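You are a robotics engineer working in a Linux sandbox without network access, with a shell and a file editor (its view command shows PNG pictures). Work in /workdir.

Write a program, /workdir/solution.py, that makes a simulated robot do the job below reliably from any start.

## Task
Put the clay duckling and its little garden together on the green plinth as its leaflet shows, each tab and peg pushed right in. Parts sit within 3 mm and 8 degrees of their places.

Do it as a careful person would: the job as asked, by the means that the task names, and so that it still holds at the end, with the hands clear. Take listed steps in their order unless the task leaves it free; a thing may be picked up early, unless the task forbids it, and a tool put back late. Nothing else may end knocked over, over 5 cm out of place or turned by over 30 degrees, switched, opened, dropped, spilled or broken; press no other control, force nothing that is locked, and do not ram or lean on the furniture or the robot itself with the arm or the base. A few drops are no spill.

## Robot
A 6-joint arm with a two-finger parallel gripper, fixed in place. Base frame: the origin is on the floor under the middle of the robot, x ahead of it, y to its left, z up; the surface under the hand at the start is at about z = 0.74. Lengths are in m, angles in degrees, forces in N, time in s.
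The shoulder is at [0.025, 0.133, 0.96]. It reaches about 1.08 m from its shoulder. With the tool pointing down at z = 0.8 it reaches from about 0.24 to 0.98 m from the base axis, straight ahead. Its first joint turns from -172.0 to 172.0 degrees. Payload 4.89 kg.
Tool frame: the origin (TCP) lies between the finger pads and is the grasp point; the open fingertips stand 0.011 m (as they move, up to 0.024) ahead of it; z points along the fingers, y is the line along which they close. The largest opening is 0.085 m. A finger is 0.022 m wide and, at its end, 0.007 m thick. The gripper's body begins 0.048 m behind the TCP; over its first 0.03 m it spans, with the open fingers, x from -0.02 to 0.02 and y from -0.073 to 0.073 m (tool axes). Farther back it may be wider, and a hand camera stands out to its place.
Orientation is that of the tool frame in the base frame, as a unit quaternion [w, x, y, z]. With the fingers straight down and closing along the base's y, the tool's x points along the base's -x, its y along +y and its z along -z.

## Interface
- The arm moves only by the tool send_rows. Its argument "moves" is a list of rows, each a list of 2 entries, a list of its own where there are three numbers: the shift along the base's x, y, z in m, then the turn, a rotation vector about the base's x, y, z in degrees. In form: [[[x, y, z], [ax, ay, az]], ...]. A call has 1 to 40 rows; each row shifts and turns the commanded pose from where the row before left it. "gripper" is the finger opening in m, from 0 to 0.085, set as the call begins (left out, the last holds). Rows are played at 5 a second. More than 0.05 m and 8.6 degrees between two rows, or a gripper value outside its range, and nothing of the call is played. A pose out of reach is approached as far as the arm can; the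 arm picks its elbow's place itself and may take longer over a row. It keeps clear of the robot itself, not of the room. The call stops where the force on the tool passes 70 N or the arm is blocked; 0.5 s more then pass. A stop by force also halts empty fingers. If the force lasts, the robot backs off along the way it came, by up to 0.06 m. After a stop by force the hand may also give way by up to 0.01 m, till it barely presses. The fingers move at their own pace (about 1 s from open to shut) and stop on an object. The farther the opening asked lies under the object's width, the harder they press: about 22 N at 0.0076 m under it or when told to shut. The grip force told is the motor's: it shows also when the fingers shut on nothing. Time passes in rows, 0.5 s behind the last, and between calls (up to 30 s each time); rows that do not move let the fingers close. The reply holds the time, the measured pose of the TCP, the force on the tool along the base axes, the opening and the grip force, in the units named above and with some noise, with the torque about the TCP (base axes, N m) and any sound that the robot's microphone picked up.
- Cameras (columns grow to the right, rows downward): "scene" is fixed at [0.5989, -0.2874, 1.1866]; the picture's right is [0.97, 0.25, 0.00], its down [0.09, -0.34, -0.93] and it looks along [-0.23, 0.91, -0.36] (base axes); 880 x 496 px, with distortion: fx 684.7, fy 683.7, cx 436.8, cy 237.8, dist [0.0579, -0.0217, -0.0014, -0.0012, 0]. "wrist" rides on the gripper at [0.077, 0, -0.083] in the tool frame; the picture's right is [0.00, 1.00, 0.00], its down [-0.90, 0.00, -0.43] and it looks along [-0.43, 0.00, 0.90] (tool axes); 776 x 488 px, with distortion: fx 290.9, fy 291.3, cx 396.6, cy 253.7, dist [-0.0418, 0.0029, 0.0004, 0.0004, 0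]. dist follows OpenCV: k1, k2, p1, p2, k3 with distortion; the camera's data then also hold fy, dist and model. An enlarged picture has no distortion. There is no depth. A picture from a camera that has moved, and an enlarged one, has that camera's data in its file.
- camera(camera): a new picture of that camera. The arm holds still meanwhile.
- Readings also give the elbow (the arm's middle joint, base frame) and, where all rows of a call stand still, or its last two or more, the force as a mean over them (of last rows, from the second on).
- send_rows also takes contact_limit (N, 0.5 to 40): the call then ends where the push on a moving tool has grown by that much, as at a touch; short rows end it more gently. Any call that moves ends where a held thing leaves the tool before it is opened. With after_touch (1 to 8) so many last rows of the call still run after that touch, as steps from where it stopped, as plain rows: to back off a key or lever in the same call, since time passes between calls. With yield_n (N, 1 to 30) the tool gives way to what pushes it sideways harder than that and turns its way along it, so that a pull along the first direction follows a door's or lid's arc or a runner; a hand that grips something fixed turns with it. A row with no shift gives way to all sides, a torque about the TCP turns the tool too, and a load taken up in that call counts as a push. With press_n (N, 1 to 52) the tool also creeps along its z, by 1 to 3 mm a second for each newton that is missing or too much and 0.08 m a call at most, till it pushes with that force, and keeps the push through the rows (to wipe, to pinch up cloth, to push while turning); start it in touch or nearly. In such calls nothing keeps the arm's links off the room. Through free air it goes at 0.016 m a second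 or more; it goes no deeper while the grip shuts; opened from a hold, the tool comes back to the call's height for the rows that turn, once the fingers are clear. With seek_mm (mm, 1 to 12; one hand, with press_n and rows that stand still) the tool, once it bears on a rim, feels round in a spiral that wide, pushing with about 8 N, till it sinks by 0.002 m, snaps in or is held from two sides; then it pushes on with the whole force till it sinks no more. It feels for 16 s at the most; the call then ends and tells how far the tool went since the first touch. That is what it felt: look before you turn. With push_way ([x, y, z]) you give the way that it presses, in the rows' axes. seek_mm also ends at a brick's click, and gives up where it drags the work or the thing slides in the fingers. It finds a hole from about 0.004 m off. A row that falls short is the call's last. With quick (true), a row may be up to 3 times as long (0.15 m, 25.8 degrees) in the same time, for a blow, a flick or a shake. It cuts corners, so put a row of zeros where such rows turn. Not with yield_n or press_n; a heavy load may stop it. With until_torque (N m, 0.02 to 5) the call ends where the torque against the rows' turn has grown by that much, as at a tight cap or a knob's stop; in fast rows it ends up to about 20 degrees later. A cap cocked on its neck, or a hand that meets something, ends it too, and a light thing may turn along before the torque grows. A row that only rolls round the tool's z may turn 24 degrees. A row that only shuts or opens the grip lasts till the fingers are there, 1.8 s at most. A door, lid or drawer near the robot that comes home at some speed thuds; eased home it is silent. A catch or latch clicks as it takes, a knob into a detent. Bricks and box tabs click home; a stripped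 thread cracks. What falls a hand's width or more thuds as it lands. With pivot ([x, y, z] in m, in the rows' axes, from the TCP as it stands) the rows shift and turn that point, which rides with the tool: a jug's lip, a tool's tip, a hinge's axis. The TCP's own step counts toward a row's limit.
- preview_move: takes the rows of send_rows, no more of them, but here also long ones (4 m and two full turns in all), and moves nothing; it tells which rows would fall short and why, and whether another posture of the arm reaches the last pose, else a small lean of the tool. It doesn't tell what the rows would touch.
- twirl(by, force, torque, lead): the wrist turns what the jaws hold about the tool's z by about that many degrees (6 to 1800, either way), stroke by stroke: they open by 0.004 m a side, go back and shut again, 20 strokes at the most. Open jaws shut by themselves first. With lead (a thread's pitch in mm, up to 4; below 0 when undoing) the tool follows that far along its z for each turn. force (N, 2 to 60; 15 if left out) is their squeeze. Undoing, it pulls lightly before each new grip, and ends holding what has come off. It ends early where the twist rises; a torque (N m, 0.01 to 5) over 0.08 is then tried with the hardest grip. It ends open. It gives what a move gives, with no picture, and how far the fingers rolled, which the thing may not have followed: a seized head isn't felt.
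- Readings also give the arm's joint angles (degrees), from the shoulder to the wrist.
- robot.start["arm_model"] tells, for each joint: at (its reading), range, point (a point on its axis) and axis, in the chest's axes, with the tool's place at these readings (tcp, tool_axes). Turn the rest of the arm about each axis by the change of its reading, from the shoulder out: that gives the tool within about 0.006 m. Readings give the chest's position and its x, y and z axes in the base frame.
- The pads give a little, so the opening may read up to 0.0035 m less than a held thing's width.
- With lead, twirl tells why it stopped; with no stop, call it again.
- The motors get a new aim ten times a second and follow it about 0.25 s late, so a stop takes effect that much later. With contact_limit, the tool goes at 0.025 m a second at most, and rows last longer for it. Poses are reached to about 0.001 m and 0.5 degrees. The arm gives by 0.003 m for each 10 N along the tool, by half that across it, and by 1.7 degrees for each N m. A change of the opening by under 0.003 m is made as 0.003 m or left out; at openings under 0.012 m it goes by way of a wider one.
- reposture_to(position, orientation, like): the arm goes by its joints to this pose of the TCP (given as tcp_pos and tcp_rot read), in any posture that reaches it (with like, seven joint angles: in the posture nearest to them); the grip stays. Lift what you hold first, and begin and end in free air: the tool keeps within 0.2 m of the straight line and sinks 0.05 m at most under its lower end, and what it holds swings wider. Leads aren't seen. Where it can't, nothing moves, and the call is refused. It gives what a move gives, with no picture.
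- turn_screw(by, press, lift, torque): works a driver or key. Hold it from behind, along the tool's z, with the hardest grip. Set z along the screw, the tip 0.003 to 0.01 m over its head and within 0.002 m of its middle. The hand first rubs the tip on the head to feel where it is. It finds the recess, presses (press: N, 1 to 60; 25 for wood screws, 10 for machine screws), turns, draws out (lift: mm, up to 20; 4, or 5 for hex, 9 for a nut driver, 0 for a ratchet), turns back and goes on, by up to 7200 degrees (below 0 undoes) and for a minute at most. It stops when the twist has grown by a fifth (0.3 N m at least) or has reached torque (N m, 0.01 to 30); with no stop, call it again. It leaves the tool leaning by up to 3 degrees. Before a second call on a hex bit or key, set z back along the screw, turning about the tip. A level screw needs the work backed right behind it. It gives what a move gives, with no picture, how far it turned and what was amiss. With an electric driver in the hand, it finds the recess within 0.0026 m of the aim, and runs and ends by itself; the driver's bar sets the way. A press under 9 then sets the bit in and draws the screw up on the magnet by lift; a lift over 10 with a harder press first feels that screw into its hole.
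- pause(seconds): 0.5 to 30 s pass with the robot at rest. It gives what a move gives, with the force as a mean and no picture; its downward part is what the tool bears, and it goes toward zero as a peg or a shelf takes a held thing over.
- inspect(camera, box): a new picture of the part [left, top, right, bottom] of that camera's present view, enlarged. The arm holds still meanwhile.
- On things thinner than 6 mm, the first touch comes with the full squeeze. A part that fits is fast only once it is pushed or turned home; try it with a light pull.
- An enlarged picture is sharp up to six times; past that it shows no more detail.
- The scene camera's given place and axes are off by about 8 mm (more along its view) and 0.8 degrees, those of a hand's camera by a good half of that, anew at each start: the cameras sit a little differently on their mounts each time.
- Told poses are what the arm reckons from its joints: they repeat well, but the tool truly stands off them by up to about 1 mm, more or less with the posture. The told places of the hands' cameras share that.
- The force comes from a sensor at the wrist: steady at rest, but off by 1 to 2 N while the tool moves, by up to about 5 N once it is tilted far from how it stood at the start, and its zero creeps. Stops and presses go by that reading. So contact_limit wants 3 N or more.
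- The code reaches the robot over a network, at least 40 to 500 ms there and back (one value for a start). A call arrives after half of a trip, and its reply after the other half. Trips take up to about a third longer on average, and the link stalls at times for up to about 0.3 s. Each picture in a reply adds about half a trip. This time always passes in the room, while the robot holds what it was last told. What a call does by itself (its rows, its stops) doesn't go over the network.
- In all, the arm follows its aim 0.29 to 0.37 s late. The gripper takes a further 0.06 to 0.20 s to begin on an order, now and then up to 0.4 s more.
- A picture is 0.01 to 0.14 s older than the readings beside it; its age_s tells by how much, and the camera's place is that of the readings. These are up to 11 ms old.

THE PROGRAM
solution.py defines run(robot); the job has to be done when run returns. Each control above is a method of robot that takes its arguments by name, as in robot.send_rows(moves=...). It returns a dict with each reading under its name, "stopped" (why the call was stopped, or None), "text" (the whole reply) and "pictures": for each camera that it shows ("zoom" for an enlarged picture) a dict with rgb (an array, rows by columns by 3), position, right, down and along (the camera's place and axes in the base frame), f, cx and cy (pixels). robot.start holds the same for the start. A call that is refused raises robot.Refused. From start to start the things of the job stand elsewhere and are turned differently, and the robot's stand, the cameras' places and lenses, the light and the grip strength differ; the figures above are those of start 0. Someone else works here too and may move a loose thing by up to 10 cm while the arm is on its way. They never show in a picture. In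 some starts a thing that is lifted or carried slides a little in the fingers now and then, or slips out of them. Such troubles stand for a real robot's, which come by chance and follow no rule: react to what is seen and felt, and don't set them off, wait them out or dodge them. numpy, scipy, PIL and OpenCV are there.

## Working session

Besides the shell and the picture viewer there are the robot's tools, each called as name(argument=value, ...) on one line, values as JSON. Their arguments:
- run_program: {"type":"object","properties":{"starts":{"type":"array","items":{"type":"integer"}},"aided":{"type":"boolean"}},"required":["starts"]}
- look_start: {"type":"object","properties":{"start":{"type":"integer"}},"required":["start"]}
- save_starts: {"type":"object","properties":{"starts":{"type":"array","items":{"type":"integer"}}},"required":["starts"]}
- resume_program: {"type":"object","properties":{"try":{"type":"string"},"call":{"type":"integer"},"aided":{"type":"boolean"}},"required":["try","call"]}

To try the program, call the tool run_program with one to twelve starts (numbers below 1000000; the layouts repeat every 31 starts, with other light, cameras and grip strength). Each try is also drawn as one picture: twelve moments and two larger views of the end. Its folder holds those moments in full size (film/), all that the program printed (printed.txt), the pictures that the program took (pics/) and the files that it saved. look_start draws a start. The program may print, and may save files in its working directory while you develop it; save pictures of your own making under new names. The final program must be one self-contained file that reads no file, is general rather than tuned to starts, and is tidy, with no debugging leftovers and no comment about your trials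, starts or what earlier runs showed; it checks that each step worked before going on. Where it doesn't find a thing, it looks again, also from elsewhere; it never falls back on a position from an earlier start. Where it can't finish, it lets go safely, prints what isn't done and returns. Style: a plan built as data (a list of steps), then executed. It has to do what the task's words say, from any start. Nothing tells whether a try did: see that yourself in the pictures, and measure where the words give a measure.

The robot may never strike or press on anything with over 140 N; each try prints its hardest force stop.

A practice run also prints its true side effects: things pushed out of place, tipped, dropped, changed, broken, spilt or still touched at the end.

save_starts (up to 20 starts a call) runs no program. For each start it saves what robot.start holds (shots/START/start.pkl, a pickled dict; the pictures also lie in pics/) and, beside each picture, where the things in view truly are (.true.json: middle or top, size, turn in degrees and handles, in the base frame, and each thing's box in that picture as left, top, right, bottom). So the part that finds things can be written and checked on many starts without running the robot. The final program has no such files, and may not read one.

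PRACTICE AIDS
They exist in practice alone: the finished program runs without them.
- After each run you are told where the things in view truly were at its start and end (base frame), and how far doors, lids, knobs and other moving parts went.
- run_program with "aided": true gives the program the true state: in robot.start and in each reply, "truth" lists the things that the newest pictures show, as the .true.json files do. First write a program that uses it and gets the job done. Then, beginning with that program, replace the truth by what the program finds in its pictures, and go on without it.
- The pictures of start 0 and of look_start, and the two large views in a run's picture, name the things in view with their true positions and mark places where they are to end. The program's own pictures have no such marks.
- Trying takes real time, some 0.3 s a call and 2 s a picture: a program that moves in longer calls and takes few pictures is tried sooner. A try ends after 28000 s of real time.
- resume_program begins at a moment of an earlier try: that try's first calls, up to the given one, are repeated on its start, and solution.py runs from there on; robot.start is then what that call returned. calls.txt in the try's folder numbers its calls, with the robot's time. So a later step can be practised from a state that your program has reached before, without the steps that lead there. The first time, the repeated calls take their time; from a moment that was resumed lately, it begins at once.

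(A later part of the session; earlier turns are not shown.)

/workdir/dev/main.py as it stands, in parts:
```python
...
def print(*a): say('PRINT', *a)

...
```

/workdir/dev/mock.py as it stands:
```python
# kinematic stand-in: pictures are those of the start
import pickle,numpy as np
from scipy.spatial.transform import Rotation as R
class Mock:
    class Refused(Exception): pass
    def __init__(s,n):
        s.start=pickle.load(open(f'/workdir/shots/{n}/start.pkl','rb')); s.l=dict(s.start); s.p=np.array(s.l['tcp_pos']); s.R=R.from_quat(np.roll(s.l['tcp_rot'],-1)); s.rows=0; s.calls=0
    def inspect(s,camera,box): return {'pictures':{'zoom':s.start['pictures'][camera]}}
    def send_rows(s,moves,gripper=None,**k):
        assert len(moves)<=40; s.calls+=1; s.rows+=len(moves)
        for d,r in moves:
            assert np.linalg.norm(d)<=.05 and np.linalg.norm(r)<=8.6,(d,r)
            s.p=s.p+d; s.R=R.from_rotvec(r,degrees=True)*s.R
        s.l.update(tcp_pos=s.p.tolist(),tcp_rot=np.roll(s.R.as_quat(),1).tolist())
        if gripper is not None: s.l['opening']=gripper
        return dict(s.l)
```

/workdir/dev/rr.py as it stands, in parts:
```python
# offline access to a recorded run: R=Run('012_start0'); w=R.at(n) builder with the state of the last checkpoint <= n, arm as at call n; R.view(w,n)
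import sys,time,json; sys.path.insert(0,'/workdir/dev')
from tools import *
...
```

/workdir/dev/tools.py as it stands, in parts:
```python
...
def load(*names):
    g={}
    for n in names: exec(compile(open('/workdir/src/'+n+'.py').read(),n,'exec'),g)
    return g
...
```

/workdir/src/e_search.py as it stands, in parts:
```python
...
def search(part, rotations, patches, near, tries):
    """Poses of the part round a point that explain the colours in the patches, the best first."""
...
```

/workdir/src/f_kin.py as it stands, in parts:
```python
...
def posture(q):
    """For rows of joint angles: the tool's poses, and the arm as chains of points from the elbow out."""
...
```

run_program(starts=[1,9], aided=true)

```text
start 1: the program ran to its end; ended at 43 s after 700 calls; force stops 0; side effects: none; picture: runs/014_start1/film.png
truly, at the start (base frame, m): green plinth middle [0.453, -0.554, 0.802], turned -136.0 degrees; duckling foot middle [0.543, -0.453, 0.748], turned -61.0 degrees; duckling foot middle [0.301, -0.431, 0.748], turned -35.0 degrees; clay toadstool middle [0.78, -0.313, 0.762], turned -23.0 degrees; clay tulip middle [0.415, -0.382, 0.747], turned -38.0 degrees; egg ornament middle [0.849, -0.433, 0.76], turned 83.0 degrees; duckling body middle [0.605, -0.576, 0.763], turned 134.0 degrees; duckling wing middle [0.659, -0.209, 0.746], turned -144.0 degrees; duckling wing middle [0.479, -0.27, 0.746], turned -100.0 degrees; duckling tail middle [0.348, -0.451, 0.746], turned 142.0 degrees; bow collar middle [0.484, -0.704, 0.745], turned -36.0 degrees; duckling head middle [0.415, -0.755, 0.758], turned 147.0 degrees; duckling beak middle [0.849, -0.511, 0.745], turned 89.0 degrees; duckling hat middle [0.317,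 -0.612, 0.751], turned 149.0 degrees; hat bobble middle [0.67, -0.599, 0.752], turned 23.0 degrees; carousel bunny middle [0.202, -0.729, 0.786], turned -135.0 degrees
truly, at the end (base frame, m): green plinth middle [0.453, -0.554, 0.802], turned -136.0 degrees; duckling foot middle [0.543, -0.453, 0.748], turned -61.0 degrees; duckling foot middle [0.301, -0.431, 0.748], turned -35.0 degrees; clay toadstool middle [0.78, -0.313, 0.762], turned -23.0 degrees; clay tulip middle [0.415, -0.382, 0.747], turned -38.0 degrees; egg ornament middle [0.849, -0.433, 0.76], turned 83.0 degrees; duckling body middle [0.605, -0.576, 0.763], turned 134.0 degrees; duckling wing middle [0.659, -0.209, 0.746], turned -144.0 degrees; duckling wing middle [0.479, -0.27, 0.746], turned -100.0 degrees; duckling tail middle [0.348, -0.451, 0.746], turned 142.0 degrees; bow collar middle [0.484, -0.704, 0.745], turned -36.0 degrees; duckling head middle [0.415, -0.755, 0.758], turned 147.0 degrees; duckling beak middle [0.849, -0.511, 0.745], turned 89.0 degrees; duckling hat middle [0.317, -0.612, 0.751], turned 149.0 degrees; hat bobble middle [0.67, -0.599, 0.752], turned 23.0 degrees; carousel bunny middle [0.202, -0.729, 0.786], turned -135.0 degrees
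700 170.07038807868958

start 9: the program ran to its end; ended at 157 s after 700 calls; force stops 0; side effects: none; picture: runs/014_start9/film.png
truly, at the start (base frame, m): green plinth middle [0.454, 0.565, 0.802], turned -44.0 degrees; duckling foot middle [0.26, 0.763, 0.748], turned -51.0 degrees; duckling foot middle [0.514, 0.672, 0.748], turned -117.0 degrees; clay toadstool middle [0.222, 0.804, 0.762], turned 83.0 degrees; clay tulip middle [0.469, 0.727, 0.747], turned -101.0 degrees; egg ornament middle [0.436, 0.67, 0.751], turned -116.0 degrees; duckling body middle [0.527, 0.359, 0.763], turned 167.0 degrees; duckling wing middle [0.5, 0.709, 0.746], turned -41.0 degrees; duckling wing middle [0.386, 0.48, 0.747], turned -174.0 degrees; duckling tail middle [0.309, 0.364, 0.746], turned -80.0 degrees; bow collar middle [0.589, 0.536, 0.745], turned 134.0 degrees; duckling head middle [0.621, 0.442, 0.758], turned -128.0 degrees; duckling beak middle [0.235, 0.696, 0.745], turned -146.0 degrees; duckling hat middle [0.559, 0.62, 0.751], turned 117.0 degrees; hat bobble middle [0.385, 0.865, 0.752], turned -150.0 degrees; carousel bunny middle [0.623, 0.237, 0.786], turned -45.0 degrees
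truly, at the end (base frame, m): green plinth middle [0.454, 0.565, 0.802], turned -44.0 degrees; duckling foot middle [0.26, 0.763, 0.748], turned -51.0 degrees; duckling foot middle [0.514, 0.672, 0.748], turned -117.0 degrees; clay toadstool middle [0.222, 0.804, 0.762], turned 83.0 degrees; clay tulip middle [0.469, 0.727, 0.747], turned -101.0 degrees; egg ornament middle [0.436, 0.67, 0.751], turned -116.0 degrees; duckling body middle [0.527, 0.359, 0.763], turned 167.0 degrees; duckling wing middle [0.5, 0.709, 0.746], turned -41.0 degrees; duckling wing middle [0.386, 0.48, 0.747], turned -174.0 degrees; duckling tail middle [0.309, 0.364, 0.746], turned -80.0 degrees; bow collar middle [0.589, 0.536, 0.745], turned 134.0 degrees; duckling head middle [0.621, 0.442, 0.758], turned -128.0 degrees; duckling beak middle [0.235, 0.696, 0.745], turned -146.0 degrees; duckling hat middle [0.559, 0.62, 0.751], turned 117.0 degrees; hat bobble middle [0.385, 0.865, 0.752], turned -150.0 degrees; carousel bunny middle [0.623, 0.237, 0.786], turned -45.0 degrees
700 256.1681282520294
```

```bash
cd /workdir && python3 - <<'E'
import sys; sys.path.insert(0,'/workdir/dev')
from rr import *
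import pickle,re,collections
c=collections.Counter()
for s in (1,9):
    O=pickle.load(open(f'runs/014_start{s}/prev.pkl','rb')); k=0
    for qs,x in O:
        key=re.sub(r'-?[\d.]+','#',x['text'])[:90]; c[key]+=1
        if c[key]==1: print(x.keys(),x['text'][:700],'\n')
    for qs,x in O:
        if 'body' in x['text'] and k<45:
            m=re.search(r'row (\d+)',x['text']); k+=1; q=qs[int(m[1])]; T=posture(q[None])[0][0]; print(s,m[1],q.round(0),T[:3,3])
print(c)
E
```

```text
dict_keys(['stopped', 'text', 'every row is in reach', 'truth', 'pictures']) every row is in reach 

dict_keys(['stopped', 'text', 'would fall short', 'truth', 'pictures']) would fall short: row 38, 39, 40 (row 38: the arm would meet the robot's body; short by 0.007 m and 4.0 degrees; no clear posture reaches the last pose from here; it does with the tool turned by [4.0, 6.0, -13.0] degrees about the base axes) 

dict_keys(['stopped', 'text', 'would fall short', 'truth', 'pictures']) would fall short: row 23, 24, 25, 26, 27, 28, 29, 30, 31, 32, 33, 34, 35, 36, 37, 38, 39, 40 (row 23: the arm would meet the robot's body; short by 0.005 m and 3.0 degrees; no clear posture reaches the last pose from here; it does with the tool turned by [30.0, 2.0, 0.0] degrees about the base axes) 

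dict_keys(['stopped', 'text', 'would fall short', 'truth', 'pictures']) would fall short: row 16, 17, 18, 19, 20, 21, 22, 23, 24, 25, 26, 27, 28, 29, 30, 31, 32, 33, 34, 35, 36, 37, 38, 39, 40 (row 16: the arm would meet the robot's body; short by 0.005 m and 6.0 degrees; no clear posture reaches the last pose from here) 

dict_keys(['stopped', 'text', 'would fall short', 'truth', 'pictures']) would fall short: row 29, 30, 31, 32, 33, 34, 35, 36, 37, 38, 39, 40 (row 29: the arm would meet the robot's body; short by 0.006 m and 6.0 degrees; another posture of the arm reaches the last pose) 

dict_keys(['stopped', 'text', 'would fall short', 'truth', 'pictures']) would fall short: row 27, 28, 29, 30, 31, 32, 33, 34, 35, 36, 37, 38, 39, 40 (row 27: the arm would meet the robot's body; short by 0.002 m and 4.0 degrees; no clear posture reaches the last pose from here; it does with the tool turned by [2.0, 26.0, 16.0] degrees about the base axes) 

dict_keys(['stopped', 'text', 'would fall short', 'truth', 'pictures']) would fall short: row 36, 37, 38, 39, 40 (row 36: the arm would meet the robot's body; short by 0.006 m and 3.0 degrees; no clear posture reaches the last pose from here; it does with the tool turned by [-9.0, 12.0, 3.0] degrees about the base axes) 

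dict_keys(['stopped', 'text', 'would fall short', 'truth', 'pictures']) would fall short: row 40 (row 40: the arm would meet the robot's body; short by 0.012 m and 4.0 degrees; no clear posture reaches the last pose from here; it does with the tool turned by [3.0, -14.0, 5.0] degrees about the base axes) 

dict_keys(['stopped', 'text', 'would fall short', 'truth', 'pictures']) would fall short: row 34, 35, 36, 37, 38, 39, 40 (row 34: the arm would meet the robot's body; short by 0.005 m and 6.0 degrees; no clear posture reaches the last pose from here; it does with the tool turned by [6.0, 13.0, -5.0] degrees about the base axes) 

dict_keys(['stopped', 'text', 'would fall short', 'truth', 'pictures']) would fall short: row 28, 29, 30, 31, 32, 33, 34, 35, 36, 37, 38, 39, 40 (row 28: the arm would meet the robot's body; short by 0.002 m and 3.0 degrees; no clear posture reaches the last pose from here; it does with the tool turned by [10.0, 4.0, 10.0] degrees about the base axes) 

dict_keys(['stopped', 'text', 'would fall short', 'truth', 'pictures']) would fall short: row 20, 21, 22, 23, 24, 25, 26, 27, 28, 29, 30, 31, 32, 33, 34, 35, 36, 37, 38, 39, 40 (row 20: the arm would meet the robot's body; short by 0.004 m and 5.0 degrees; no clear posture reaches the last pose from here; it does with the tool turned by [3.0, -9.0, 28.0] degrees about the base axes) 

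dict_keys(['stopped', 'text', 'would fall short', 'truth', 'pictures']) would fall short: row 22, 23, 24, 25, 26, 27, 28, 29, 30, 31, 32, 33, 34, 35, 36, 37, 38, 39, 40 (row 22: the arm would meet the robot's body; short by 0.006 m and 6.0 degrees; no clear posture reaches the last pose from here; it does with the tool turned by [3.0, 29.0, -4.0] degrees about the base axes) 

dict_keys(['stopped', 'text', 'would fall short', 'truth', 'pictures']) would fall short: row 21, 22, 23, 24, 25, 26, 27, 28, 29, 30, 31, 32, 33, 34, 35, 36, 37, 38, 39, 40 (row 21: the arm would meet the robot's body; short by 0.006 m and 2.0 degrees; no clear posture reaches the last pose from here) 

dict_keys(['stopped', 'text', 'would fall short', 'truth', 'pictures']) would fall short: row 32, 33, 34, 35, 36, 37, 38, 39, 40 (row 32: the arm would meet the robot's body; short by 0.004 m and 2.0 degrees; no clear posture reaches the last pose from here; it does with the tool turned by [7.0, 11.0, -7.0] degrees about the base axes) 

dict_keys(['stopped', 'text', 'would fall short', 'truth', 'pictures']) would fall short: row 35, 36, 37, 38, 39, 40 (row 35: the arm would meet the robot's body; short by 0.005 m and 2.0 degrees; no clear posture reaches the last pose from here; it does with the tool turned by [-7.0, 13.0, 0.0] degrees about the base axes) 

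dict_keys(['stopped', 'text', 'would fall short', 'truth', 'pictures']) would fall short: row 37, 38, 39, 40 (row 37: the arm would meet the robot's body; short by 0.004 m and 4.0 degrees; no clear posture reaches the last pose from here; it does with the tool turned by [15.0, 1.0, 0.0] degrees about the base axes) 

dict_keys(['stopped', 'text', 'would fall short', 'truth', 'pictures']) would fall short: row 19, 20, 21, 22, 23, 24, 25, 26, 27, 28, 29, 30, 31, 32, 33, 34, 35, 36, 37, 38, 39, 40 (row 19: the arm would meet the robot's body; short by 0.005 m and 7.0 degrees; no clear posture reaches the last pose from here; it does with the tool turned by [-10.0, 28.0, -3.0] degrees about the base axes) 

dict_keys(['stopped', 'text', 'would fall short', 'truth', 'pictures']) would fall short: row 16, 17, 18, 19, 20, 21, 22, 23, 24, 25, 26, 27, 28, 29, 30, 31 (row 16: the arm would meet the robot's body; short by 0.007 m and 2.0 degrees; no clear posture reaches the last pose from here; it does with the tool turned by [-2.0, -24.0, 18.0] degrees about the base axes) 

dict_keys(['stopped', 'text', 'would fall short', 'truth', 'pictures']) would fall short: row 24, 25, 26, 27, 28, 29, 30, 31, 32, 33, 34, 35, 36, 37, 38, 39, 40 (row 24: the arm would meet the robot's body; short by 0.006 m and 1.0 degrees; no clear posture reaches the last pose from here; it does with the tool turned by [7.0, 13.0, -1.0] degrees about the base axes) 

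dict_keys(['stopped', 'text', 'would fall short', 'truth', 'pictures']) would fall short: row 33, 34, 35, 36, 37, 38, 39, 40 (row 33: the arm would meet the robot's body; short by 0.003 m and 4.0 degrees; no clear posture reaches the last pose from here; it does with the tool turned by [15.0, 2.0, 3.0] degrees about the base axes) 

dict_keys(['stopped', 'text', 'would fall short', 'truth', 'pictures']) would fall short: row 39, 40 (row 39: the arm would meet the robot's body; short by 0.013 m and 1.0 degrees; no clear posture reaches the last pose from here; it does with the tool turned by [4.0, -7.0, 13.0] degrees about the base axes) 

dict_keys(['stopped', 'text', 'would fall short', 'truth', 'pictures']) would fall short: row 31, 32, 33, 34, 35, 36, 37, 38, 39, 40 (row 31: the arm would meet the robot's body; short by 0.005 m and 3.0 degrees; no clear posture reaches the last pose from here; it does with the tool turned by [-3.0, 15.0, 0.0] degrees about the base axes) 

dict_keys(['stopped', 'text', 'would fall short', 'truth', 'pictures']) would fall short: row 26, 27, 28, 29, 30, 31, 32, 33, 34, 35, 36, 37, 38, 39, 40 (row 26: the arm would meet the robot's body; short by 0.004 m and 4.0 degrees; no clear posture reaches the last pose from here; it does with the tool turned by [21.0, 19.0, 10.0] degrees about the base axes) 

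dict_keys(['stopped', 'text', 'would fall short', 'truth', 'pictures']) would fall short: row 30, 31, 32, 33, 34, 35, 36, 37, 38, 39, 40 (row 30: the arm would meet the robot's body; short by 0.005 m and 4.0 degrees; no clear posture reaches the last pose from here; it does with the tool turned by [15.0, 3.0, 0.0] degrees about the base axes) 

1 38 [-57.  18. 136. 165. 149.  60.] [ 0.23 -0.39  0.9 ]
1 23 [-111.   17.  109.  123.   92.  -10.] [-0.01 -0.54  0.89]
1 16 [-116.    6.  116.  130.   72.  -20.] [ 0.03 -0.55  0.96]
1 23 [-114.   36.   74.   94.   53.  -92.] [ 0.05 -0.72  0.95]
1 29 [-109.   20.   91.  110.   93.   71.] [-0.02 -0.62  0.97]
1 14 [-116.    4.  114.  101.   72.  -51.] [ 0.07 -0.46  0.95]
1 27 [-115.   12.  102.   81.   71.  -21.] [ 0.08 -0.46  0.97]
1 36 [-45.  28. 117.  95. 153. -92.] [ 0.28 -0.34  0.87]
1 40 [-90.  28. 143. 219. 160.  16.] [-0.03 -0.39  0.97]
1 40 [-90.  62. 133. 253. 137.   6.] [ 0.02 -0.47  0.78]
1 16 [-111.   18.  119.  123.   63.  -41.] [ 0.13 -0.5   0.84]
1 34 [-115.   15.  126.  158.   92.   96.] [-0.05 -0.53  0.86]
1 29 [-113.   26.  133.  189.   56.  -85.] [ 0.11 -0.58  0.85]
1 36 [-110.   -3.  125.  124.   94.   92.] [ 0.02 -0.43  0.94]
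1 28 [-110.   17.   96.   85.   77.  -38.] [ 0.08 -0.5   0.96]
1 20 [-116.    9.  125.  119.   54.  -38.] [ 0.14 -0.47  0.89]
1 28 [-111.   17.  112.  111.   90.   87.] [ 0.02 -0.47  0.86]
1 22 [-112.    1.  128.  123.   69.   12.] [ 0.12 -0.44  0.9 ]
1 17 [-109.   21.   95.  115.   74.  -75.] [ 0.05 -0.64  0.95]
1 21 [-115.   14.  107.  130.   72.  -82.] [ 0.01 -0.61  0.96]
1 19 [-115.    8.  127.  131.   61. -122.] [ 0.11 -0.49  0.89]
1 32 [-116.    8.  129.  161.   85.  -55.] [-0.02 -0.53  0.91]
1 32 [-115.   11.  117.   86.   58.  -13.] [ 0.16 -0.41  0.92]
1 35 [-110.   -1.  129.  129.   92.  -57.] [ 0.04 -0.42  0.9 ]
1 37 [-109.   26.  138.  186.   81.   58.] [ 0.07 -0.51  0.78]
1 34 [-85.  47.  75. 151. 150.  42.] [ 0.06 -0.79  0.99]
1 38 [-25.  29. 142. 217. 156.  25.] [ 0.39 -0.25  0.95]
1 20 [-113.   15.  108.  141.   66.  -27.] [ 0.04 -0.65  0.98]
1 19 [-110.   17.  100.  111.   81.   29.] [ 0.03 -0.57  0.94]
1 19 [-110.   19.  100.  128.   79.   25.] [ 0.02 -0.64  0.95]
1 16 [-114.   15.  117.  121.   67. -108.] [ 0.08 -0.51  0.86]
1 24 [-109.   20.   93.  116.   82. -119.] [ 0.02 -0.64  0.98]
1 33 [-109.   18.  100.  112.   83.   32.] [ 0.03 -0.58  0.93]
1 34 [-109.   21.  115.  136.   88. -145.] [ 0.03 -0.54  0.83]
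1 29 [-115.    9.  114.  108.   75.   65.] [ 0.06 -0.47  0.91]
1 28 [-109.   22.  119.  140.  101. -112.] [-0.02 -0.5   0.81]
1 24 [-108.  -10.  122.  116.   81.   54.] [ 0.1  -0.44  1.  ]
1 20 [-110.   18.  103.  105.   78.  -71.] [ 0.06 -0.53  0.91]
1 36 [ -85.   53.  138.  236.  145. -115.] [ 0.03 -0.44  0.8 ]
1 20 [-116.    5.  119.   89.   63.  -45.] [ 0.14 -0.39  0.93]
1 28 [-111.   16.  106.  124.   82.  -46.] [ 0.02 -0.58  0.92]
1 37 [ -61.   49.  138.  228.   59. -156.] [ 0.52 -0.3   0.75]
1 22 [-114.   14.  108.  102.   84. -133.] [ 0.02 -0.48  0.9 ]
1 17 [-115.    5.  117.  113.   66.   -2.] [ 0.08 -0.5   0.94]
1 13 [-109.   19.  102.  105.   76. -110.] [ 0.08 -0.54  0.91]
9 37 [ 34.  70.  55. 168. 147.  56.] [0.83 0.44 0.86]
9 40 [ 30.  53. 155. 257.  56. -52.] [0.25 0.42 0.81]
9 40 [ 38.  53.  52. 105. 148.  52.] [0.75 0.44 0.98]
9 35 [ 34. -23. 137. 111.  58.  25.] [0.14 0.37 0.98]
9 32 [ 92.  38. 104. 147. 147.  69.] [0.1  0.61 0.86]
9 35 [  90.   31.  106.  159.  148. -123.] [0.13 0.63 0.95]
9 38 [ 46.  52.  76. 183. 155.  35.] [0.66 0.51 1.  ]
9 35 [  52.   37.   99.  152.  148. -127.] [0.52 0.48 0.92]
9 35 [  87.   24.  101.   88.  149. -123.] [0.16 0.49 0.96]
9 36 [ 53.  64.  63. 165. 148.  41.] [0.63 0.64 0.87]
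9 38 [101.  52.  70. 151. 147.  52.] [-0.02  0.82  0.95]
Counter({'every row is in reach': 1317, 'would fall short: row #, #, #, #, #, #, #, #, #, #, #, #, #, #, #, #, #, #, #, #, #, #, #,': 9, 'would fall short: row #, #, #, #, #, #, #, #, #, #, #, #, #, #, #, #, #, #, #, #, # (row #': 6, 'would fall short: row #, #, #, #, #, #, #, #, #, #, #, #, #, #, #, #, #, # (row #: the arm': 5, "would fall short: row #, #, #, #, # (row #: the arm would meet the robot's body; short by ": 5, "would fall short: row # (row #: the arm would meet the robot's body; short by # m and # de": 5, "would fall short: row #, #, #, #, #, #, # (row #: the arm would meet the robot's body; sho": 5, "would fall short: row #, #, #, #, #, # (row #: the arm would meet the robot's body; short ": 5, "would fall short: row #, #, # (row #: the arm would meet the robot's body; short by # m an": 4, 'would fall short: row #, #, #, #, #, #, #, #, #, #, #, #, # (row #: the arm would meet the': 4, "would fall short: row #, #, #, # (row #: the arm would meet the robot's body; short by # m": 4, 'would fall short: row #, #, #, #, #, #, #, #, #, #, #, #, #, #, #, #, #, #, #, #, #, # (ro': 4, 'would fall short: row #, #, #, #, #, #, #, #, #, #, #, #, #, #, #, # (row #: the arm would': 4, 'would fall short: row #, #, #, #, #, #, #, #, #, #, #, # (row #: the arm would meet the ro': 3, 'would fall short: row #, #, #, #, #, #, #, #, #, #, #, #, #, # (row #: the arm would meet ': 3, 'would fall short: row #, #, #, #, #, #, #, #, #, #, #, #, #, #, #, #, #, #, #, # (row #: t': 3, "would fall short: row #, #, #, #, #, #, #, #, # (row #: the arm would meet the robot's bod": 3, 'would fall short: row #, #, #, #, #, #, #, #, #, #, #, #, #, #, #, #, #, #, # (row #: the ': 2, 'would fall short: row #, #, #, #, #, #, #, #, #, #, #,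 #, #, #, #, #, # (row #: the arm wo': 2, "would fall short: row #, # (row #: the arm would meet the robot's body; short by # m and #": 2, 'would fall short: row #, #, #, #, #, #, #, #, #, #, #, #, #, #, # (row #: the arm would me': 2, "would fall short: row #, #, #, #, #, #, #, # (row #: the arm would meet the robot's body; ": 1, "would fall short: row #, #, #, #, #, #, #, #, #, # (row #: the arm would meet the robot's ": 1, 'would fall short: row #, #, #, #, #, #, #, #, #, #, # (row #: the arm would meet the robot': 1})
```

```bash
cd /workdir && wc -l src/*.py dev/*.py && cat src/a_head.py src/b0_paint.py src/b_shape.py
```

```text
   102 src/a_head.py
    34 src/b0_paint.py
   132 src/b_shape.py
   191 src/c_kit.py
   166 src/d_vision.py
   149 src/e_search.py
    87 src/f_kin.py
    81 src/g_room.py
    93 src/h_arm.py
   272 src/i_shop.py
    91 src/j_grasp.py
   277 src/k_build.py
    28 dev/base0.py
     6 dev/build.py
     1 dev/cfg.py
     8 dev/ed.py
    34 dev/exp_base.py
    50 dev/fitparts.py
    27 dev/fitplinth.py
    22 dev/harness.py
    49 dev/kin0.py
    10 dev/lg.py
    92 dev/main.py
    16 dev/mock.py
    36 dev/near.py
    89 dev/params.py
    55 dev/params2.py
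    53 dev/refit.py
    14 dev/replay.py
    27 dev/rr.py
    27 dev/scenes.py
    16 dev/show.py
    48 dev/tools.py
  2383 total
"""Builds the clay duckling and its garden on the green plinth, in the order of the leaflet.

Every part is known by its shape.  Shapes are fitted to the edges in the pictures, on the table
and again in the hand; grips and arm paths are chosen against a model of all that stands around;
each part is then felt into its hole, pushed home and checked by sight.

Poses are 4 x 4 matrices in the base frame (m).  The kit's measures are written in mm.
"""
import copy
import itertools
from collections import namedtuple
from functools import cache, cached_property

import cv2
import numpy as np
from scipy.spatial import ConvexHull
from scipy.spatial.distance import cdist
from scipy.spatial.transform import Rotation

MM = 1e-3
X, Y, Z = np.eye(3)


# ---------------------------------------------------------------- geometry

def unit(v):
    v = np.asarray(v, float)
    return v / np.maximum(np.linalg.norm(v, axis=-1, keepdims=True), 1e-12)


def pose(rotation=None, at=(0, 0, 0)):
    T = np.eye(4)
    if rotation is not None:
        T[:3, :3] = rotation
    T[:3, 3] = at
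    return T


def shift(v):
    return pose(None, v)


def turn(axis, degrees, about=(0, 0, 0)):
    R = Rotation.from_rotvec(unit(axis) * np.radians(degrees)).as_matrix()
    return pose(R, np.asarray(about) - R @ about)


def inv(T):
    return np.linalg.inv(T)


def frames(y, z, at):
    """A stack of poses with these z axes and origins, and y axes as near to the given ones as can be."""
    x = unit(np.cross(y, z))
    T = np.tile(np.eye(4), (*x.shape[:-1], 1, 1))
    T[..., :3, 0], T[..., :3, 1], T[..., :3, 2], T[..., :3, 3] = x, np.cross(unit(z), x), unit(z), at
    return T


def apply(T, points):
    """The points as moved by a pose, or by each of a stack of poses."""
    return points @ T[..., :3, :3].swapaxes(-1, -2) + (T[:3, 3] if T.ndim == 2 else T[:, None, :3, 3])


def rotvec(R):
    return Rotation.from_matrix(R[:3, :3]).as_rotvec()


def nudge(x):
    """The pose for six small numbers: a shift and a rotation vector."""
    return pose(Rotation.from_rotvec(x[3:]).as_matrix(), x[:3])


def angle(a, b):
    return np.degrees(np.arccos(np.clip(unit(a) @ unit(b), -1, 1)))


def turn_between(A, B):
    return np.degrees(np.linalg.norm(rotvec(A[:3, :3].T @ B[:3, :3])))


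def heading(degrees):
    a = np.radians(degrees)
    return np.stack([np.cos(a), np.sin(a), 0 * a], -1)


def bearing(v):
    return np.degrees(np.arctan2(v[1], v[0]))


def align(a, b):
    """The least rotation that takes direction a to direction b."""
    axis = np.cross(unit(a), unit(b))
    if np.linalg.norm(axis) < 1e-9:
        axis = np.cross(a, X if abs(unit(a)[0]) < 0.9 else Y)
    return turn(axis, angle(a, b))


def ball_points(n):
    k = np.arange(n) + 0.5
    z, a = 1 - 2 * k / n, np.pi * (1 + 5 ** 0.5) * k
    return np.c_[np.sqrt(1 - z * z) * np.cos(a), np.sqrt(1 - z * z) * np.sin(a), z]


# ---------------------------------------------------------------- colours

# (red - green, blue - green) as shares of the sum of the three, and how far they stray
PAINTS = {
    'white': ((0.041, -0.043), 0.028), 'wood': ((0.106, -0.117), 0.040), 'green': ((-0.080, -0.210), 0.045),
    'orange': ((0.345, -0.222), 0.065), 'red': ((0.500, -0.022), 0.085), 'yellow': ((0.156, -0.370), 0.070),
    'blue': ((-0.126, 0.142), 0.055), 'pink': ((0.228, 0.030), 0.055), 'mint': ((-0.078, -0.047), 0.035),
    'purple': ((0.148, 0.190), 0.075), 'leaf': ((-0.210, -0.295), 0.090), 'belly': ((0.090, -0.240), 0.050),
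    'cream': ((0.062, -0.080), 0.035), 'mat': ((-0.205, -0.015), 0.055), 'block': ((0.148, -0.125), 0.040),
    'dark': ((0, 0), 10.0),
}
PAINT_NAMES = list(PAINTS)
PAINT_HUE = np.array([hue for hue, _ in PAINTS.values()])
PAINT_SPREAD = np.array([spread for _, spread in PAINTS.values()])
OUTLINE, CREASE, MARK = 0, 1, 2


def hue_of(rgb):
    total = rgb.sum(-1, keepdims=True) + 6
    return (rgb[..., [0, 2]] - rgb[..., 1:2]) / total


def likeness(hue, paint):
    """How much the hues look like the paints (given by number), from 0 to 1."""
    off = ((hue - PAINT_HUE[paint]) ** 2).sum(-1) / PAINT_SPREAD[paint] ** 2
    return 1 / (1 + off * off / 4)


def painted(hue, paint):
    """Where the hues look like that paint, and more so than like any ground that they may lie on."""
    off = {p: np.linalg.norm(hue - np.float32(PAINTS[p][0]), axis=-1) for p in {paint, 'wood', 'block', 'mat', 'green'}}
    return (off[paint] < 1.5 * PAINTS[paint][1]) & (off[paint] <= np.min(list(off.values()), axis=0))


# ---------------------------------------------------------------- shapes

def lathe(profile, n=24):
    """Corners of a turned piece from its (radius, height) pairs."""
    a = np.arange(n) * 2 * np.pi / n
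    return np.vstack([np.c_[r * np.cos(a), r * np.sin(a), np.full(n, z)] for r, z in profile])


def blob(centre, radii, n=160):
    return ball_points(n) * radii + centre


def prism(*levels):
    """Corners of a piece with a rectangular section from its (width, thickness, height) levels."""
    return np.array([[sx * w / 2, sy * t / 2, z] for w, t, z in levels
                     for sx, sy in ((1, 1), (-1, 1), (-1, -1), (1, -1))], float)


def circle(x, y, z, radius, n=16):
    return lathe([(radius, z)], n) + [x, y, 0]


def slot(width, thickness, n=4):
    corners = prism((width, thickness, 0))
    return np.vstack([np.linspace(a, b, n, endpoint=False) for a, b in zip(corners, np.roll(corners, -1, 0))])


def on_ball(outline, frame, centre, radius):
    """An outline, carried along the frame's z onto a ball: its points and their normals."""
    p, d = apply(frame, outline) - centre, frame[:3, 2]
    along = p @ d
    p = p + np.outer(np.sqrt(radius ** 2 - (p * p).sum(1) + along ** 2) - along, d)
    return p + centre, unit(p)


class Shape:
    """Convex pieces (paint, corners) and marks on them (paint, outline, normals), given in mm."""

    def __init__(self, pieces, marks=()):
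        self.corners, self.planes, self.balls, self.paints, self.skin, rows = [], [], [], [], [], []
        count = 0
        for paint, corners in pieces:
            corners = np.asarray(corners, float) * MM
            hull = ConvexHull(corners)
            normals = hull.equations[:, :3]
            faceted = len(corners) <= 12
            for k in range(3):
                a, b = hull.simplices[:, (k + 1) % 3], hull.simplices[:, (k + 2) % 3]
                other = hull.neighbors[:, k]
                keep = (other > np.arange(len(other))) & ((normals * normals[other]).sum(1) < 0.99999)
                n1, n2 = normals[keep], normals[other[keep]]
                rows.append(np.c_[a[keep] + count, b[keep] + count, n1, n2, unit(n1 + n2),
                                  np.tile([PAINT_NAMES.index(paint), CREASE if faceted else OUTLINE], (keep.sum(), 1))])
            middle = (corners.min(0) + corners.max(0)) / 2
            self.corners.append(corners)
            self.planes.append(np.unique(hull.equations.round(7), axis=0))
            self.balls.append(np.r_[middle, np.linalg.norm(corners - middle, axis=1).max()])
            self.paints.append(paint)
            self.skin.append((corners[hull.simplices], normals))
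            count += len(corners)
        self.points = np.vstack(self.corners)
        self.marks = [(paint, np.asarray(line) * MM, np.broadcast_to(normals, np.shape(line)))
                      for paint, line, normals in marks]
        for paint, line, normals in self.marks:
            a = np.arange(len(line))
            b = np.roll(a, -1)
            out = np.cross(line[b] - line[a], normals)
            out *= np.sign((out * (line - line.mean(0))).sum())
            rows.append(np.c_[a + count, b + count, normals, normals, unit(out),
                              np.tile([PAINT_NAMES.index(paint), MARK], (len(a), 1))])
            count += len(line)
        self.vertices = np.vstack([self.points] + [line for _, line, _ in self.marks])
        edges = np.vstack(rows)
        self.ends, self.paint, self.kind = edges[:, :2].astype(int), edges[:, 11].astype(int), edges[:, 12]
        self.left, self.right, self.out = edges[:, 2:5], edges[:, 5:8], edges[:, 8:11]
        self.low, self.high = self.points.min(0), self.points.max(0)
        self.middle = (self.low + self.high) / 2
        self.radius = np.linalg.norm(self.points - self.middle, axis=1).max()

    def depth(self, points):
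        """About how far the points lie outside the shape (negative inside)."""
        return np.min([(points @ p[:, :3].T + p[:, 3]).max(1) for p in self.planes], axis=0)

    def speckle(self, count):
        """Points spread over the surface, with their normals, paints and shares of the area."""
        triangles, normals = (np.concatenate([s[k] for s in self.skin]) for k in range(2))
        paints = np.concatenate([np.full(len(s[1]), PAINT_NAMES.index(p)) for s, p in zip(self.skin, self.paints)])
        areas = np.linalg.norm(np.cross(*(triangles[:, k] - triangles[:, 0] for k in (1, 2))), axis=1) / 2
        rng = np.random.default_rng(0)
        k = rng.choice(len(areas), 12 * count, p=areas / areas.sum())
        points = (triangles[k] * rng.dirichlet([1, 1, 1], len(k))[:, :, None]).sum(1)
        outside = self.depth(points) > -0.05 * MM
        points, k = points[outside], k[outside]
        chosen, gap = [0], np.full(len(points), np.inf)
        while len(chosen) < count:
            gap = np.minimum(gap, np.linalg.norm(points - points[chosen[-1]], axis=1))
            chosen.append(gap.argmax())
        k = k[chosen]
        return points[chosen], normals[k], paints[k], np.full(count, areas.sum() * outside.mean() / count)

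    def beads(self, skin):
        """Balls (centre, radius) that together enclose the points on its surface, and little more."""
        inside = np.stack(np.meshgrid(*[np.linspace(a, b, 21) for a, b in zip(self.low, self.high)]), -1).reshape(-1, 3)
        inside = np.vstack([inside] + [np.linspace(c[0], c.mean(0), 2) for c in self.corners] + [skin])
        reach = 0.9 * MM - 1.03 * self.depth(inside)
        apart = np.linalg.norm(inside[reach > 0, None] - skin, axis=2)
        covers, left, beads = apart < reach[reach > 0, None], np.ones(len(skin), bool), []
        while left.mean() > 0.005:
            k = (covers & left).sum(1).argmax()
            beads.append([*inside[reach > 0][k], apart[k, covers[k]].max()])
            left &= ~covers[k]
        return np.array(beads)

    def hides(self, eye, points):
        """Which of the points lie in or behind the shape, seen from the eye (all in its frame)."""
        rays = points - eye
        length = np.linalg.norm(rays, axis=1)
        rays = rays / length[:, None]
        hidden = np.zeros(len(points), bool)
        for planes, ball in zip(self.planes, self.balls):
            along = rays @ (ball[:3] - eye)
            miss = ((ball[:3] - eye) ** 2).sum() - along ** 2
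            near = np.flatnonzero((miss < ball[3] ** 2) & (along - ball[3] < length) & ~hidden)
            if len(near):
                slope = rays[near] @ planes[:, :3].T
                t = -(planes[:, :3] @ eye + planes[:, 3] + 0.03 * MM) / np.where(abs(slope) < 1e-9, 1e-9, slope)
                enter = np.where(slope < -1e-9, t, 0).max(1)
                leave = np.where(slope < -1e-9, np.inf, t).min(1)
                hidden[near] = (enter < leave) & (enter < length[near] - 0.6 * MM)
        return hidden
```

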